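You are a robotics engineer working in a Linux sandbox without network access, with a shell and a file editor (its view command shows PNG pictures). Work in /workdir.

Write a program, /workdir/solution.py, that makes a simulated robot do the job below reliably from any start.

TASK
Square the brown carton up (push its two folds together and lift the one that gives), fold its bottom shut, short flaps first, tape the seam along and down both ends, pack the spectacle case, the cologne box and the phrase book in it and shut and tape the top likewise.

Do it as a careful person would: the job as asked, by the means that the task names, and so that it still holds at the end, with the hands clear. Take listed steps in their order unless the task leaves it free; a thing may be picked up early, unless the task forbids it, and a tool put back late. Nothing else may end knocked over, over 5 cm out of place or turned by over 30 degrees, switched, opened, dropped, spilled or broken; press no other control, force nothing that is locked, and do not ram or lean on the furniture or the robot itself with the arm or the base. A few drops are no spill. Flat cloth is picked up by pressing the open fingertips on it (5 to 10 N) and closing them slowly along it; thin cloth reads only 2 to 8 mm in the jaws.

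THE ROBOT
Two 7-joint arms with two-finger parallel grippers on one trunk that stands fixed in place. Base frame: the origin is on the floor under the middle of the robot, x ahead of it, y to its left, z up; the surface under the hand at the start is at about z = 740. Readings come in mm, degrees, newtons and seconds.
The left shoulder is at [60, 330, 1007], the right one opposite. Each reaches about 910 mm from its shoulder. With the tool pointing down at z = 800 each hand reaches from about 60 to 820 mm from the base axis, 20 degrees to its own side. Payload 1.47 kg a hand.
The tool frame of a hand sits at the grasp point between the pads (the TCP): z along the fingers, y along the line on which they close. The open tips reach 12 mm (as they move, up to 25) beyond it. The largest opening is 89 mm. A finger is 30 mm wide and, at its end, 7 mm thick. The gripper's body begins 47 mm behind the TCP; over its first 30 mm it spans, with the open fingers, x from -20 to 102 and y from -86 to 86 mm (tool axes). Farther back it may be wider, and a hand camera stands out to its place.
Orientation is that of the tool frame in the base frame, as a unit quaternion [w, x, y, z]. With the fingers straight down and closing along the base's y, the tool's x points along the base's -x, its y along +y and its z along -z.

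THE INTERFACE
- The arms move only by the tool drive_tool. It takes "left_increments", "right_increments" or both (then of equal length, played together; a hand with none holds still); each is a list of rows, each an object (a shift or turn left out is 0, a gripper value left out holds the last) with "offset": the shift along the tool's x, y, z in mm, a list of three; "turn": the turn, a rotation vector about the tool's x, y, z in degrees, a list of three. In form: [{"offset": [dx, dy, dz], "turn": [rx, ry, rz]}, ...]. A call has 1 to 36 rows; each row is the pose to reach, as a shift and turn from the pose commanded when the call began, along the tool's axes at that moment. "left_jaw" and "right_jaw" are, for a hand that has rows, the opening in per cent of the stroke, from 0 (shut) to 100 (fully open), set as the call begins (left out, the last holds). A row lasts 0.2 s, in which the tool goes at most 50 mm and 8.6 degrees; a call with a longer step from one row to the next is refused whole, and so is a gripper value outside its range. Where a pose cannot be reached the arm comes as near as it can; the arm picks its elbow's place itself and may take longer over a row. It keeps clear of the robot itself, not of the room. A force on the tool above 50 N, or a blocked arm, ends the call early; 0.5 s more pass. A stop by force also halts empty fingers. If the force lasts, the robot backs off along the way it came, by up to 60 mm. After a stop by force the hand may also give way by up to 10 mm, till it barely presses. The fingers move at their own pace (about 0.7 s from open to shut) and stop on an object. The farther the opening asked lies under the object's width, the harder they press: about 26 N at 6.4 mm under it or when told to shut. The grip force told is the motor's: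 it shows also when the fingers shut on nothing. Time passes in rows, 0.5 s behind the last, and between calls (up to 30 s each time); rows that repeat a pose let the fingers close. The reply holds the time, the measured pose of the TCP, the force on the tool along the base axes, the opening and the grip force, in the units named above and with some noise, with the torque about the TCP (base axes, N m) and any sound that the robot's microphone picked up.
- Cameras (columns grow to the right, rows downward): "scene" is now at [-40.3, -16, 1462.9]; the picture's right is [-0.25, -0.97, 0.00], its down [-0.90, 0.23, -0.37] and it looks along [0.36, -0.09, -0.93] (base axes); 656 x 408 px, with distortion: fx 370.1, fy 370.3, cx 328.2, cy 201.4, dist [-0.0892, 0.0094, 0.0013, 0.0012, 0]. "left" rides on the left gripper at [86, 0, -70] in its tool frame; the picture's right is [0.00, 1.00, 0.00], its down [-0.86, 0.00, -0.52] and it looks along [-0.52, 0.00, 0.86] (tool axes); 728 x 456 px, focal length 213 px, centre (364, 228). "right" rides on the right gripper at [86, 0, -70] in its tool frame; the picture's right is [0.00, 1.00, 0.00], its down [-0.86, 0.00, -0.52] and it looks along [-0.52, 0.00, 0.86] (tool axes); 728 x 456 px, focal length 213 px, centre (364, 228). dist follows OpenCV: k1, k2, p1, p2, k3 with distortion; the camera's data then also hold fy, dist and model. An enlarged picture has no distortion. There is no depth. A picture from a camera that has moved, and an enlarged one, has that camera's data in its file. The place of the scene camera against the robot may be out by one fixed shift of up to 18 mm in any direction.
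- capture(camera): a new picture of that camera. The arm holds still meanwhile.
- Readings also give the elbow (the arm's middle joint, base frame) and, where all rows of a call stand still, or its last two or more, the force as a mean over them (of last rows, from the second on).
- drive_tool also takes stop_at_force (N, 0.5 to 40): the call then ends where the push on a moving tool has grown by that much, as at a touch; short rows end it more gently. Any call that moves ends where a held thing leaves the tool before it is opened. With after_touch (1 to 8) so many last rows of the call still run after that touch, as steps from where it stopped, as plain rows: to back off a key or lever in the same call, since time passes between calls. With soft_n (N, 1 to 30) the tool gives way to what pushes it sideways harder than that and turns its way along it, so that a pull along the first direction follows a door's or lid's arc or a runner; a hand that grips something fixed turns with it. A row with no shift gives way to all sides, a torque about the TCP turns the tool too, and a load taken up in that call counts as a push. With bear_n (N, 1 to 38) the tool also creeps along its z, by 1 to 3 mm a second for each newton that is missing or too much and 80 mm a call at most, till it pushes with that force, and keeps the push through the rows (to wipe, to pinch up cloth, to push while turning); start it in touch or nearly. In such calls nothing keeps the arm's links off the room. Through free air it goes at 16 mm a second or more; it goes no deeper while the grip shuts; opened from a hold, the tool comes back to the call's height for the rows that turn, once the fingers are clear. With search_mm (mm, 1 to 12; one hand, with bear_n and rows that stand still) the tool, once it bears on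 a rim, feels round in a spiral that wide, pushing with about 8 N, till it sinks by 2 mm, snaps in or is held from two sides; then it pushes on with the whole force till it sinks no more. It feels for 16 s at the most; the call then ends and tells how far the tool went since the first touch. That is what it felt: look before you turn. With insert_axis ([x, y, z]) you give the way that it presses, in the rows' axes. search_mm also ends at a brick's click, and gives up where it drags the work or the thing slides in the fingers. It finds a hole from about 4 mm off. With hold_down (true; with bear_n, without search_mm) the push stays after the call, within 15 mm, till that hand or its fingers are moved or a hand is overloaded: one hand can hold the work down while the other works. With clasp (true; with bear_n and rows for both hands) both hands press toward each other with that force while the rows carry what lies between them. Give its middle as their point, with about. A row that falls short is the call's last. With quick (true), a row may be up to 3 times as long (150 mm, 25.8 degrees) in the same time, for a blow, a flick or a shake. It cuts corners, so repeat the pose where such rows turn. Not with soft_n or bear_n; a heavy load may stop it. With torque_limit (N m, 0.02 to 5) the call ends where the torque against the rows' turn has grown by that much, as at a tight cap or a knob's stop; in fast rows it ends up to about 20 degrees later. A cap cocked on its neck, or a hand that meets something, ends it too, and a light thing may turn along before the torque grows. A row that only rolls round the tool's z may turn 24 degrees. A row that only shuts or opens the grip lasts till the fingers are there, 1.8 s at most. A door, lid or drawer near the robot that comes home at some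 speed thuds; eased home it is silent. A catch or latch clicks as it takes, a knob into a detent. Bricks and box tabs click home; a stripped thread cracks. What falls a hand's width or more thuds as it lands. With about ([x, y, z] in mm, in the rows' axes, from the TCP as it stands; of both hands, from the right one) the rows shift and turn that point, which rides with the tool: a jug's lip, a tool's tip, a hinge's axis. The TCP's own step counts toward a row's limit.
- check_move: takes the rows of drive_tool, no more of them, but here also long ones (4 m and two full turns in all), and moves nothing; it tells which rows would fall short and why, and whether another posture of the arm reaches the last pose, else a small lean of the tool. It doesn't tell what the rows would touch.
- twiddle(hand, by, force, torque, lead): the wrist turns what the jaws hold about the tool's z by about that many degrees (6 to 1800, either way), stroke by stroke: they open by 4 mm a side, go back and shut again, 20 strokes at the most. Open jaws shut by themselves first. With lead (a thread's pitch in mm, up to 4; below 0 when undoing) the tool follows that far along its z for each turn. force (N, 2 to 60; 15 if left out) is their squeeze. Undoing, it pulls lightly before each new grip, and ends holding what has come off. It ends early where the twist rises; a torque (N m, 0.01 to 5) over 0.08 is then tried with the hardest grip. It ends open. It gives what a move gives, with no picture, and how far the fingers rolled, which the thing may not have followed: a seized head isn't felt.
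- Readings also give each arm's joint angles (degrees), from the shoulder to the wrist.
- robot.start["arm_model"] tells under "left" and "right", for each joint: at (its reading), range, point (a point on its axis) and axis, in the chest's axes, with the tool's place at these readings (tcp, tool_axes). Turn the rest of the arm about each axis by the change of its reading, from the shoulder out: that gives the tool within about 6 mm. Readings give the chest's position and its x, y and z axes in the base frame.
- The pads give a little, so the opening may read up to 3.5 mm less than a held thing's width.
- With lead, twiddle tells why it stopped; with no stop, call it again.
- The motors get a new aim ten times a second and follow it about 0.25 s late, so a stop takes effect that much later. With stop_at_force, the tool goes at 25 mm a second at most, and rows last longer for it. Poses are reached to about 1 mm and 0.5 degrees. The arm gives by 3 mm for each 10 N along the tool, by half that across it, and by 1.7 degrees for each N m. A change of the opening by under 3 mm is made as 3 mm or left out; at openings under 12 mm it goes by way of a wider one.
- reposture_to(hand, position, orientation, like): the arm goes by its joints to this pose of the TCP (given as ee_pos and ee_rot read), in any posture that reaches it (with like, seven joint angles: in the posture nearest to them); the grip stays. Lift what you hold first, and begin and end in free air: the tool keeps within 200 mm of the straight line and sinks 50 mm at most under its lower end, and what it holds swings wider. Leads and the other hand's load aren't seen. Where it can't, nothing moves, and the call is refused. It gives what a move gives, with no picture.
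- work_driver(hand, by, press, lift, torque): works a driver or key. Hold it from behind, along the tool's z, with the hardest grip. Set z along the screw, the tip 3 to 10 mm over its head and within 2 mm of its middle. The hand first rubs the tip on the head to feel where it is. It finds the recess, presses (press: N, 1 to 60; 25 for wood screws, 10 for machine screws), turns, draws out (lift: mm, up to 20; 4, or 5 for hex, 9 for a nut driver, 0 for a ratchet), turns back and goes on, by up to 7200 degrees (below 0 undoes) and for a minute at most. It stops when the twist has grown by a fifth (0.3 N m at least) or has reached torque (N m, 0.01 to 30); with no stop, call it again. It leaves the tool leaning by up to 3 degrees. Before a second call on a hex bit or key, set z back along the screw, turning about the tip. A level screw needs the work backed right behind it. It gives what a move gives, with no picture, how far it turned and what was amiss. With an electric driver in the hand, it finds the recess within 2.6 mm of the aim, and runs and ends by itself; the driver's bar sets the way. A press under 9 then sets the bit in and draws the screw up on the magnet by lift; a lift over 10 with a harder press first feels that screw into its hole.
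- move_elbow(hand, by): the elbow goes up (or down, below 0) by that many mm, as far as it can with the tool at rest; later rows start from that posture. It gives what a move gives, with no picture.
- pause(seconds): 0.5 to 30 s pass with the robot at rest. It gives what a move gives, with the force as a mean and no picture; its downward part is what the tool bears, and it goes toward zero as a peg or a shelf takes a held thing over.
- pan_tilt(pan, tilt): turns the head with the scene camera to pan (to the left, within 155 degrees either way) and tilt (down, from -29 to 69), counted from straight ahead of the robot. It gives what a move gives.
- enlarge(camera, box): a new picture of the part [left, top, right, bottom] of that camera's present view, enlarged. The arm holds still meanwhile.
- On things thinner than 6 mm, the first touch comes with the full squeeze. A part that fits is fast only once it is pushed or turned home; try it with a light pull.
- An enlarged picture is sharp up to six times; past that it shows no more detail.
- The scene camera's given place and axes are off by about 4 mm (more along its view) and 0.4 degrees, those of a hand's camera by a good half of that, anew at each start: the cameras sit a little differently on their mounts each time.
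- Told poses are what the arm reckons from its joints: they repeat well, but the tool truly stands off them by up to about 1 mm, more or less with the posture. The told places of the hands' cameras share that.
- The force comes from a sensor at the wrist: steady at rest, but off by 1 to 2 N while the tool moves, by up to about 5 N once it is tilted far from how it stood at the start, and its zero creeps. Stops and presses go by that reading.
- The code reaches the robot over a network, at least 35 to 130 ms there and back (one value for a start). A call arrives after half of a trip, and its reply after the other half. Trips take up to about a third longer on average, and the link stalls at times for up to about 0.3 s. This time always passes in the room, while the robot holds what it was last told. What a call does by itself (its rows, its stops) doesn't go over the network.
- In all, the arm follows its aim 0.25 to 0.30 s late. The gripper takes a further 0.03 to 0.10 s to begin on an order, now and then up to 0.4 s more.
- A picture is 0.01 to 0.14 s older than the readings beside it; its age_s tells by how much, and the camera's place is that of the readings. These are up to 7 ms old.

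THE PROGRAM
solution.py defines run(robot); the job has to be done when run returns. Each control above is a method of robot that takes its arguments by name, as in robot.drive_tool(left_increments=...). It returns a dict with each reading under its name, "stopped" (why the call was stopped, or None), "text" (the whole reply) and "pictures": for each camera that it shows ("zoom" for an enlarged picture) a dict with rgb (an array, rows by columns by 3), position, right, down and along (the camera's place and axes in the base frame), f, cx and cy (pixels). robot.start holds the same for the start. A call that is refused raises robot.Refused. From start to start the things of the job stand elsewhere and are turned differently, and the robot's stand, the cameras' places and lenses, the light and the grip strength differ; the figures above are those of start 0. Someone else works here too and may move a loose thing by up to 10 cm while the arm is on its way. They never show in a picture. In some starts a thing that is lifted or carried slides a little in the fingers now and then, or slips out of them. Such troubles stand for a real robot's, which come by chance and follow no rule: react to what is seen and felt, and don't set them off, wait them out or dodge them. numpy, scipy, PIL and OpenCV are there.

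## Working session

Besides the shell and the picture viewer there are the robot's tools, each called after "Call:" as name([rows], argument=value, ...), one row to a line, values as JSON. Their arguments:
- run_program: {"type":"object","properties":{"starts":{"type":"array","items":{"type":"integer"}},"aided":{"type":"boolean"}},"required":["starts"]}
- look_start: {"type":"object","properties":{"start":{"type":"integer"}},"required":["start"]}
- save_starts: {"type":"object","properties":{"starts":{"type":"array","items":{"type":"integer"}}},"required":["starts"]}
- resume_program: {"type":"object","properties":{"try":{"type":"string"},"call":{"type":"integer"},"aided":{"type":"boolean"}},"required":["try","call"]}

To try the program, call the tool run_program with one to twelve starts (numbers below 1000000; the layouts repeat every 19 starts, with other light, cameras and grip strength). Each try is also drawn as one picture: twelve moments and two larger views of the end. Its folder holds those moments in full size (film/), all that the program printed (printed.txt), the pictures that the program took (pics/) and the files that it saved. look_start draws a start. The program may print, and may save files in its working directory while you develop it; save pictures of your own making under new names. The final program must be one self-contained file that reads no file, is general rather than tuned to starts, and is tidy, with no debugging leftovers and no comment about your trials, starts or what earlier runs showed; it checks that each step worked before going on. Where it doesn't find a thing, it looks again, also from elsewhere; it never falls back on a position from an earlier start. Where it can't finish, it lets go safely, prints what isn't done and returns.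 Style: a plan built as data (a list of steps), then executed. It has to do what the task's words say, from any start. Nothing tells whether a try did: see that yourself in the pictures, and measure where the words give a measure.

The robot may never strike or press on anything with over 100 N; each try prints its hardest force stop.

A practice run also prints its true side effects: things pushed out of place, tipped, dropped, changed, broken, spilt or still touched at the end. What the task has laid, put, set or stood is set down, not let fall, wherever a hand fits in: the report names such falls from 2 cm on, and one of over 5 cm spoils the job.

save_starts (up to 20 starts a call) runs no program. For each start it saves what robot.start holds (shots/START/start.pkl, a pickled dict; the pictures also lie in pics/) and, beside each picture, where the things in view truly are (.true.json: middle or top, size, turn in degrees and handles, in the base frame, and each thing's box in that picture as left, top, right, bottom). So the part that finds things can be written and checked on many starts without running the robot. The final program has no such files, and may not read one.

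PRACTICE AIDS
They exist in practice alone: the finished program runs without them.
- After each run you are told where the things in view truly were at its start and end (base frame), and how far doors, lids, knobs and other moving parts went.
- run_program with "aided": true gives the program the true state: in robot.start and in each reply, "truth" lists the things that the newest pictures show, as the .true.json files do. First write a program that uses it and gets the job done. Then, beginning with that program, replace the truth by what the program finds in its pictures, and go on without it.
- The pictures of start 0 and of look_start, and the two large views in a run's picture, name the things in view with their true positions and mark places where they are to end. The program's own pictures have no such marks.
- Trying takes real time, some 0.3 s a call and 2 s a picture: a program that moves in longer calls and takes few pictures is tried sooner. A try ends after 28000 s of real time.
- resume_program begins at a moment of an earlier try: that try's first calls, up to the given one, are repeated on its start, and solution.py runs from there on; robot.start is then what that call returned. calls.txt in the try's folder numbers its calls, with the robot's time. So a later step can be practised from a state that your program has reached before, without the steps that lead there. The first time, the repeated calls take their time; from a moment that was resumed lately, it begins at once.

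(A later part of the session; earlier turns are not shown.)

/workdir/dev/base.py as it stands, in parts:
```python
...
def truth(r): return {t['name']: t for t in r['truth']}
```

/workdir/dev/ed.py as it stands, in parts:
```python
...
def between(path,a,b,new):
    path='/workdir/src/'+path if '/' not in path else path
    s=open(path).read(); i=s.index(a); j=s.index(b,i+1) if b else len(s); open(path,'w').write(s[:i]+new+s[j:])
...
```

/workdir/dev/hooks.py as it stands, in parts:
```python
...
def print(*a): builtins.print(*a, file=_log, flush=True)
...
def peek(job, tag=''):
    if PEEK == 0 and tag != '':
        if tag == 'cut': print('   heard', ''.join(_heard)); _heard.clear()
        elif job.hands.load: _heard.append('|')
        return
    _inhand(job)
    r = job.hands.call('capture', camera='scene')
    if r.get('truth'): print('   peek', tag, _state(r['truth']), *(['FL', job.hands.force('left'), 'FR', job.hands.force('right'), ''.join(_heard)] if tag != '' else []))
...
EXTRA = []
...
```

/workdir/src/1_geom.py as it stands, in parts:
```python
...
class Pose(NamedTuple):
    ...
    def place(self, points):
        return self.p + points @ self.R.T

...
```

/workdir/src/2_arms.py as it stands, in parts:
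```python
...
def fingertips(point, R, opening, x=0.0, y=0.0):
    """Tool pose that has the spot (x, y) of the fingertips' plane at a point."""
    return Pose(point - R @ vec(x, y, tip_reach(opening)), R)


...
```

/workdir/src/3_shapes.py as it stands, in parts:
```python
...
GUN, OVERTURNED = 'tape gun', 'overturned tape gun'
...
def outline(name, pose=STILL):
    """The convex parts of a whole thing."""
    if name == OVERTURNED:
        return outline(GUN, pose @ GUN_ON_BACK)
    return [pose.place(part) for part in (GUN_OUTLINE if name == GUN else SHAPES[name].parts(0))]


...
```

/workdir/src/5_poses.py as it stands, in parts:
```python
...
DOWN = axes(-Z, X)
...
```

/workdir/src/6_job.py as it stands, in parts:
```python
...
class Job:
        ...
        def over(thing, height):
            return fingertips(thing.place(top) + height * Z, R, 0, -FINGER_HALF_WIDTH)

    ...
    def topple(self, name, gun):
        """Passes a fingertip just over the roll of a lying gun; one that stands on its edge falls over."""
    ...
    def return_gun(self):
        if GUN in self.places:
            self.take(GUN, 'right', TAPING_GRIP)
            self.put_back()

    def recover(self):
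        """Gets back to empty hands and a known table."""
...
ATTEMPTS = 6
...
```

Call:
resume_program(try="061_start92", call=151, aided=true)

```text
start 92: the program ran to its end; ended at 721 s after 351 calls; force stops 0; side effects: none; picture: runs/065_start92/film.png
truly, at the start (base frame, mm): brown carton middle [481.0, -174.0, 742.0], turned -102.0 degrees; spectacle case middle [335.0, 131.0, 757.0], turned 141.0 degrees; brown carton inside top [440.0, -165.0, 813.0], turned -102.0 degrees; cologne box middle [535.0, 173.0, 758.0], turned 83.0 degrees; phrase book middle [505.0, 34.0, 753.0], turned 139.0 degrees; brown carton back wall middle [451.0, -311.0, 751.0], turned to 178.0 degrees (shut 90.0, open 0.0); brown carton left wall middle [488.0, -140.0, 748.0], turned to 2.0 degrees (shut 90.0, open 0.0); brown carton front bottom flap middle [399.0, -157.0, 742.0], turned to 0.0 degrees (shut 90.0, open 0.0); brown carton back bottom flap middle [369.0, -293.0, 751.0], turned to 0.0 degrees (shut 90.0, open 0.0); brown carton left bottom flap middle [410.0, -123.0, 748.0], turned to 0.0 degrees (shut 90.0, open 0.0); brown carton front top flap middle [563.0, -192.0, 742.0], turned to 0.0 degrees (shut 90.0, open 0.0); brown carton back top flap middle [533.0, -329.0, 751.0], turned to 0.0 degrees (shut 90.0, open 0.0); brown carton left top flap middle [567.0, -157.0, 748.0], turned to 0.0 degrees (shut 90.0, open 0.0); carton leaflet middle [751.0, -118.0, 873.0], turned -83.0 degrees; red tape gun middle [483.0, -514.0, 769.0], turned -8.0 degrees; grey paperback book middle [730.0, 370.0, 1055.0], turned -84.0 degrees
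truly, at the end (base frame, mm): brown carton middle [300.0, -243.0, 859.0], turned -94.0 degrees; spectacle case middle [335.0, 131.0, 757.0], turned 141.0 degrees; brown carton inside top [372.0, -249.0, 901.0], turned -94.0 degrees; cologne box middle [535.0, 173.0, 758.0], turned 83.0 degrees; phrase book middle [483.0, 88.0, 753.0], turned 138.0 degrees; brown carton right bottom flap middle [367.0, -323.0, 899.0], turned to 96.7 degrees (shut 90.0, open 0.0); brown carton right wall middle [364.0, -358.0, 859.0], turned to 87.8 degrees (shut 90.0, open 0.0); red tape gun middle [348.0, -595.0, 786.0], turned 76.0 degrees; brown carton front bottom flap middle [329.0, -245.0, 929.0], turned to 52.5 degrees (shut 90.0, open 0.0); brown carton back bottom flap middle [415.0, -257.0, 928.0], turned to 53.4 degrees (shut 90.0, open 0.0); brown carton right top flap middle [363.0, -358.0, 779.0], turned to 0.0 degrees (shut 90.0, open 0.0); brown carton back wall middle [443.0, -259.0, 859.0], turned to 92.2 degrees (shut 90.0, open 0.0)
truly, parts that move: brown carton back wall turns from 90 (shut) to 0 (open) degrees: 178 at the start, 52.9 to 178 on the way, 92.2 at the end; brown carton left wall turns from 90 (shut) to 0 (open) degrees: 2 at the start, 2 to 127.1 on the way, 87.8 at the end; brown carton front bottom flap turns from 90 (shut) to 0 (open) degrees: 0 at the start, 0 to 89.2 on the way, 52.5 at the end; brown carton back bottom flap turns from 90 (shut) to 0 (open) degrees: 0 at the start, 0 to 90.6 on the way, 53.4 at the end; brown carton left bottom flap turns from 90 (shut) to 0 (open) degrees: 0 at the start, 0 to 162.4 on the way, 94.2 at the end; brown carton front top flap turns from 90 (shut) to 0 (open) degrees: 0 at the start, 0 to 1.7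 on the way, 1.3 at the end; brown carton back top flap turns from 90 (shut) to 0 (open) degrees: 0 at the start, -0.4 to 0.1 on the way, -0.2 at the end; brown carton left top flap turns from 90 (shut) to 0 (open) degrees: 0 at the start, 0 to 0 on the way, 0 at the end
```

```bash
cd /workdir && cat > dev/guntruth <<'E'
#!/usr/bin/env python3
import json,sys,glob
last=None
for l in open(glob.glob('/workdir/runs/%03d_start%s'%(int(sys.argv[1]),sys.argv[2] if len(sys.argv)>2 else '*'))[0]+'/truth.jsonl'):
    d=json.loads(l)
    for t in d['truth']:
        if 'gun' in t['name']:
            k=(t['centre'],t['yaw'],t['tilt'])
            if k!=last: print(d['n'],*k); last=k
E
chmod +x dev/guntruth; dev/guntruth 65; grep -v "spectacle\|cologne\|phrase\|bottom fo" runs/065_start92/log.txt | cut -c1-120 | head -40
```

```text
137 [419.0, -638.0, 786.0] 46.0 90
171 [347.0, -596.0, 786.0] 76.0 90
325 [421.0, -639.0, 786.0] 45.0 90
391 [348.0, -595.0, 786.0] 76.0 90
== 98 extra call 131 t 293
   132 r q [ 23 -58 -34 120 -31 110  -7] fault 0.10
   see tape gun [s] at [ 569.7 -614.1] 30.0 bend 11 misfit 0.29 moved 60 err [ 3.  -3.3] -16.0
   see overturned tape gun [s] at [ 434.4 -484. ] 61.1 bend -0 misfit 0.13 moved 213 err [  62.9 -233. ] 65.1
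   see tape gun [s] at [ 572.  -618.1] 28.3 bend 2 misfit 0.32 moved 61 err [ 4.6 -3. ] -17.7
   see overturned tape gun [s] at [ 432.4 -482.4] 61.4 bend 0 misfit 0.13 moved 216 err [  60.9 -231.4] 65.4
   see tape gun [s] at [ 572.8 -621.3] 28.3 bend 4 misfit 0.31 moved 62 err [ 5.4 -6.1] -17.7
   see overturned tape gun [s] at [ 436.  -486.2] 60.9 bend -0 misfit 0.14 moved 211 err [  64.5 -235.2] 64.9
   see tape gun [s] at [ 565.6 -616.7] 29.0 bend -0 misfit 0.30 moved 65 err [-1.5 -3.4] -17.0
   see overturned tape gun [s] at [ 434.4 -482.2] 61.2 bend -0 misfit 0.09 moved 214 err [  62.9 -231.2] 65.2
   146 l q [ 44  -7   2 107 -24  60  55] fault 0.14
   see tape gun [l] at [ 430.3 -585.7] 78.2 bend 1 misfit 0.49 moved 192 err [-66.7 -75.9] 32.2
   see overturned tape gun [l] at [ 388.4 -502.2] 67.1 bend -0 misfit 0.43 moved 248 err [  16.9 -251.2] 71.1
   151 r q [ 21 -38 -32 129 -17  54  -3] fault 0.08
   see tape gun [r] at [ 461.6 -684.4] 25.2 bend 0 misfit 1.00 moved 189 err [-106.8  -61.1] -20.8
   see overturned tape gun [r] at [ 162.6 -854.6] -149.0 bend -0 misfit 1.00 moved 533 err [-209.4 -603.1] -145.0
   156 r q [-18  16 -18  70   5  94 -36] fault 0.14
   162 l q [-16 -42 -20 122 -13  97 -32] fault 0.14
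   166 r q [-22 -41 -16 123 -11  96 -36] fault 0.05
   see tape gun [s] at [ 338.5 -780.2] -43.7 bend 0 misfit 0.50 moved 345 err [-76.1 -50.2] -29.7
   see overturned tape gun [s] at [ 258.3 -474.6] 97.4 bend 8 misfit 0.33 moved 381 err [-113.2 -223.6] 101.4
   see tape gun [s] at [ 343.1 -774.4] -40.5 bend 0 misfit 0.40 moved 338 err [-78.9 -48.4] -26.5
   see overturned tape gun [s] at [ 251.6 -476.7] 98.3 bend 9 misfit 0.35 moved 386 err [-119.9 -225.7] 102.3
   see tape gun [s] at [ 446.5 -500.7] 65.8 bend 1 misfit 0.51 moved 195 err [ -4.2 -13.3] -10.2
   see overturned tape gun [s] at [ 287.6 -935.4] -107.2 bend -0 misfit 0.30 moved 485 err [ -83.9 -684.4] -103.2
   see tape gun [s] at [ 324.4 -782.4] -51.7 bend 3 misfit 0.43 moved 358 err [-70.8 -44.3] -37.7
   see overturned tape gun [s] at [ 255.8 -918.9] -115.2 bend 0 misfit 0.25 moved 496 err [-115.7 -667.9] -111.2
   178 l q [ 43  -7   3 107 -24  60  55] fault 0.13
   see tape gun [l] at [ 475.8 -536.5] -89.9 bend 0 misfit 1.00 moved 154 err [178.8 201. ] 14.1
   see overturned tape gun [l] at [ 366.7 -350.5] 71.8 bend 0 misfit 1.00 moved 347 err [ -5.3 -99. ] 75.8
   183 r q [-18 -30  -2 129  11  53 -26] fault 0.06
   see tape gun [r] at [ 491.4 -693.7] 21.6 bend -0 misfit 1.00 moved 171 err [  -5.7 -103.1] 35.6
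   see overturned tape gun [r] at [ 319.1 -842.4] -107.3 bend 5 misfit 0.31 moved 398 err [ -52.9 -590.9] -103.3
   at ['recover:1602', 'retrieve_gun:1584', 'find_gun:1574', 'require:36'] call 187
Could not extra: the tape gun is nowhere to be seen.
   188 l q [-15 -42 -20 122 -13  97 -33] fault 0.14
   192 r q [-42 -38  -5 123  -3  95 -46] fault 0.06
   see tape gun [s] at [ 396.2 -576.8] 74.1 bend -0 misfit 0.41 moved 226 err [ -37.8 -103.1] -1.9
   see overturned tape gun [s] at [ 266.2 -913.7] -113.5 bend -0 misfit 0.27 moved 485 err [-105.3 -662.7] -109.5
   see tape gun [s] at [ 417.4 -700.2] 13.7 bend 1 misfit 0.31 moved 235 err [-79.  -88.9] 27.7
```

```bash
cd /workdir && dev/do <<'E'
between(J,"    def topple(self","        way = min(ways",'''    def topple(self, name, gun):
        """Strokes a fingertip upward over the roll of a lying gun; one that stands on its edge falls over."""
        roll = gun.place(outline(name)[0].mean(0) * (X + Y))
        ways = [[fingertips(roll + part * across + (112 + 0.6 * part) * Z, DOWN, 0) for part in (-75, -10, 55)]
                for across in (gun.R[:, 1], -gun.R[:, 1])]
''')
E
cat > dev/x_edge.py <<'E'
def _edge(job):
    global ATTEMPTS; ATTEMPTS = 1
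    job.places[GUN] = job.things[GUN]; job.recover(); job.return_gun(); peek(job, 'end')
EXTRA.append(_edge); ATTEMPTS = 1
E
dev/build quiet from=61:5 s=92 to=5 extra=dev/x_edge.py
```

```text
resume 061_start92 131
```

Call:
resume_program(try="061_start92", call=151, aided=true)

```text
start 92: the program ran to its end; ended at 381 s after 71 calls; force stops 0; side effects: none; picture: runs/066_start92/film.png
truly, at the start (base frame, mm): brown carton middle [481.0, -174.0, 742.0], turned -102.0 degrees; spectacle case middle [335.0, 131.0, 757.0], turned 141.0 degrees; brown carton inside top [440.0, -165.0, 813.0], turned -102.0 degrees; cologne box middle [535.0, 173.0, 758.0], turned 83.0 degrees; phrase book middle [505.0, 34.0, 753.0], turned 139.0 degrees; brown carton back wall middle [451.0, -311.0, 751.0], turned to 178.0 degrees (shut 90.0, open 0.0); brown carton left wall middle [488.0, -140.0, 748.0], turned to 2.0 degrees (shut 90.0, open 0.0); brown carton front bottom flap middle [399.0, -157.0, 742.0], turned to 0.0 degrees (shut 90.0, open 0.0); brown carton back bottom flap middle [369.0, -293.0, 751.0], turned to 0.0 degrees (shut 90.0, open 0.0); brown carton left bottom flap middle [410.0, -123.0, 748.0], turned to 0.0 degrees (shut 90.0, open 0.0); brown carton front top flap middle [563.0, -192.0, 742.0], turned to 0.0 degrees (shut 90.0, open 0.0); brown carton back top flap middle [533.0, -329.0, 751.0], turned to 0.0 degrees (shut 90.0, open 0.0); brown carton left top flap middle [567.0, -157.0, 748.0], turned to 0.0 degrees (shut 90.0, open 0.0); carton leaflet middle [751.0, -118.0, 873.0], turned -83.0 degrees; red tape gun middle [483.0, -514.0, 769.0], turned -8.0 degrees; grey paperback book middle [730.0, 370.0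, 1055.0], turned -84.0 degrees
truly, at the end (base frame, mm): brown carton middle [300.0, -243.0, 859.0], turned -94.0 degrees; spectacle case middle [335.0, 131.0, 757.0], turned 141.0 degrees; brown carton inside top [372.0, -249.0, 901.0], turned -94.0 degrees; cologne box middle [535.0, 173.0, 758.0], turned 83.0 degrees; phrase book middle [483.0, 88.0, 753.0], turned 138.0 degrees; brown carton right bottom flap middle [367.0, -323.0, 899.0], turned to 96.7 degrees (shut 90.0, open 0.0); brown carton right wall middle [364.0, -358.0, 859.0], turned to 87.8 degrees (shut 90.0, open 0.0); brown carton front bottom flap middle [329.0, -245.0, 929.0], turned to 52.5 degrees (shut 90.0, open 0.0); red tape gun middle [379.0, -608.0, 786.0], turned 64.0 degrees; brown carton back bottom flap middle [415.0, -257.0, 928.0], turned to 53.4 degrees (shut 90.0, open 0.0); brown carton right top flap middle [363.0, -358.0, 779.0], turned to 0.0 degrees (shut 90.0, open 0.0); brown carton back wall middle [443.0, -259.0, 859.0], turned to 92.2 degrees (shut 90.0, open 0.0)
truly, parts that move: brown carton back wall turns from 90 (shut) to 0 (open) degrees: 178 at the start, 92.2 to 178 on the way, 92.2 at the end; brown carton left wall turns from 90 (shut) to 0 (open) degrees: 2 at the start, 2 to 87.8 on the way, 87.8 at the end; brown carton front bottom flap turns from 90 (shut) to 0 (open) degrees: 0 at the start, 0 to 52.5 on the way, 52.5 at the end; brown carton back bottom flap turns from 90 (shut) to 0 (open) degrees: 0 at the start, 0 to 53.4 on the way, 53.4 at the end; brown carton left bottom flap turns from 90 (shut) to 0 (open) degrees: 0 at the start, 0 to 94.2 on the way, 94.2 at the end; brown carton front top flap turns from 90 (shut) to 0 (open) degrees: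 0 at the start, 0 to 1.3 on the way, 1.3 at the end; brown carton back top flap turns from 90 (shut) to 0 (open) degrees: 0 at the start, -0.2 to 0 on the way, -0.2 at the end; brown carton left top flap turns from 90 (shut) to 0 (open) degrees: 0 at the start, 0 to 0 on the way, 0 at the end
```

```bash
cd /workdir && dev/guntruth 66; grep -v "spectacle\|cologne\|phrase\|bottom fo" runs/066_start92/log.txt | cut -c1-120 | tail -n +16 | head -30
```

```text
137 [419.0, -638.0, 786.0] 46.0 90
171 [379.0, -608.0, 786.0] 64.0 90
   see overturned tape gun [r] at [ 145.8 -838.5] -153.0 bend 0 misfit 1.00 moved 540 err [-226.2 -587. ] -149.0
   156 r q [-17  13 -19  73   4  93 -36] fault 0.14
   162 l q [-15 -42 -20 122 -13  97 -33] fault 0.14
   166 r q [-22 -40 -16 122 -10  96 -36] fault 0.04
   see tape gun [s] at [ 511.9 -547.3] 47.9 bend 6 misfit 0.41 moved 117 err [  0.8 -10.7] -16.1
   see overturned tape gun [s] at [ 329.2 -466.3] 83.1 bend -0 misfit 0.25 moved 316 err [ -42.3 -215.3] 87.1
   see tape gun [s] at [ 512.7 -550.3] 46.0 bend -0 misfit 0.42 moved 115 err [-0.7 -9.3] -18.0
   see overturned tape gun [s] at [ 331.2 -462.2] 82.1 bend 0 misfit 0.23 moved 316 err [ -40.3 -211.2] 86.1
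   see tape gun [s] at [ 513.4 -549.3] 47.7 bend 2 misfit 0.42 moved 115 err [  2.  -12.2] -16.3
   see overturned tape gun [s] at [ 334.2 -463.9] 81.9 bend 2 misfit 0.28 moved 313 err [ -37.3 -212.9] 85.9
   see tape gun [s] at [ 511.3 -552.9] 47.2 bend 0 misfit 0.41 moved 116 err [ -0.7 -14.6] -16.8
   see overturned tape gun [s] at [ 328.4 -460.8] 83.2 bend -0 misfit 0.21 moved 319 err [ -43.1 -209.8] 87.2
   178 l q [ 42  -7   3 107 -24  60  54] fault 0.13
   see tape gun [l] at [ 417.8 -593.8] 76.8 bend 1 misfit 0.75 moved 205 err [ -42.4 -112.1] 12.8
   see overturned tape gun [l] at [ 273.9 -927. ] -112.2 bend 9 misfit 0.44 moved 489 err [ -98.1 -675.5] -108.2
   183 r q [-18 -30  -2 129  11  53 -26] fault 0.06
   see tape gun [r] at [ 490.1 -712.7] 12.8 bend -0 misfit 1.00 moved 184 err [-38.  -87.2] 38.8
   see overturned tape gun [r] at [ 126.4 -803.3] -160.8 bend -0 misfit 1.00 moved 542 err [-245.6 -551.8] -156.8
pack fault 0.32554216310990314
   188 l q [-15 -42 -20 122 -13  97 -33] fault 0.14
   192 r q [ 49 -45 -59  98 -39 104  83] fault 0.33
   see overturned tape gun [r] at [ 296.9 -924.4] -107.9 bend -2 misfit 0.32 moved 465 err [ -74.6 -673.4] -103.9
   at ['recover:1602', 'retrieve_gun:1587', 'lay_out:1543', 'take:1389', 'home_in:1087', 'require:36'] call 196
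Could not extra: "overturned tape gun" is not where it was seen.
   peek  wall ? 87 B ? 96 52 53 T ? 0 1 0 [300, -243, 859] -94 90
   199 r q [ 38 -67 -35 118 -37 118   3] fault 0.11
Not done: extra.
```

```bash
cd /workdir && cp /tmp/src_bak_064/*.py src/ && dev/build quiet
```

```text
(no output)
```

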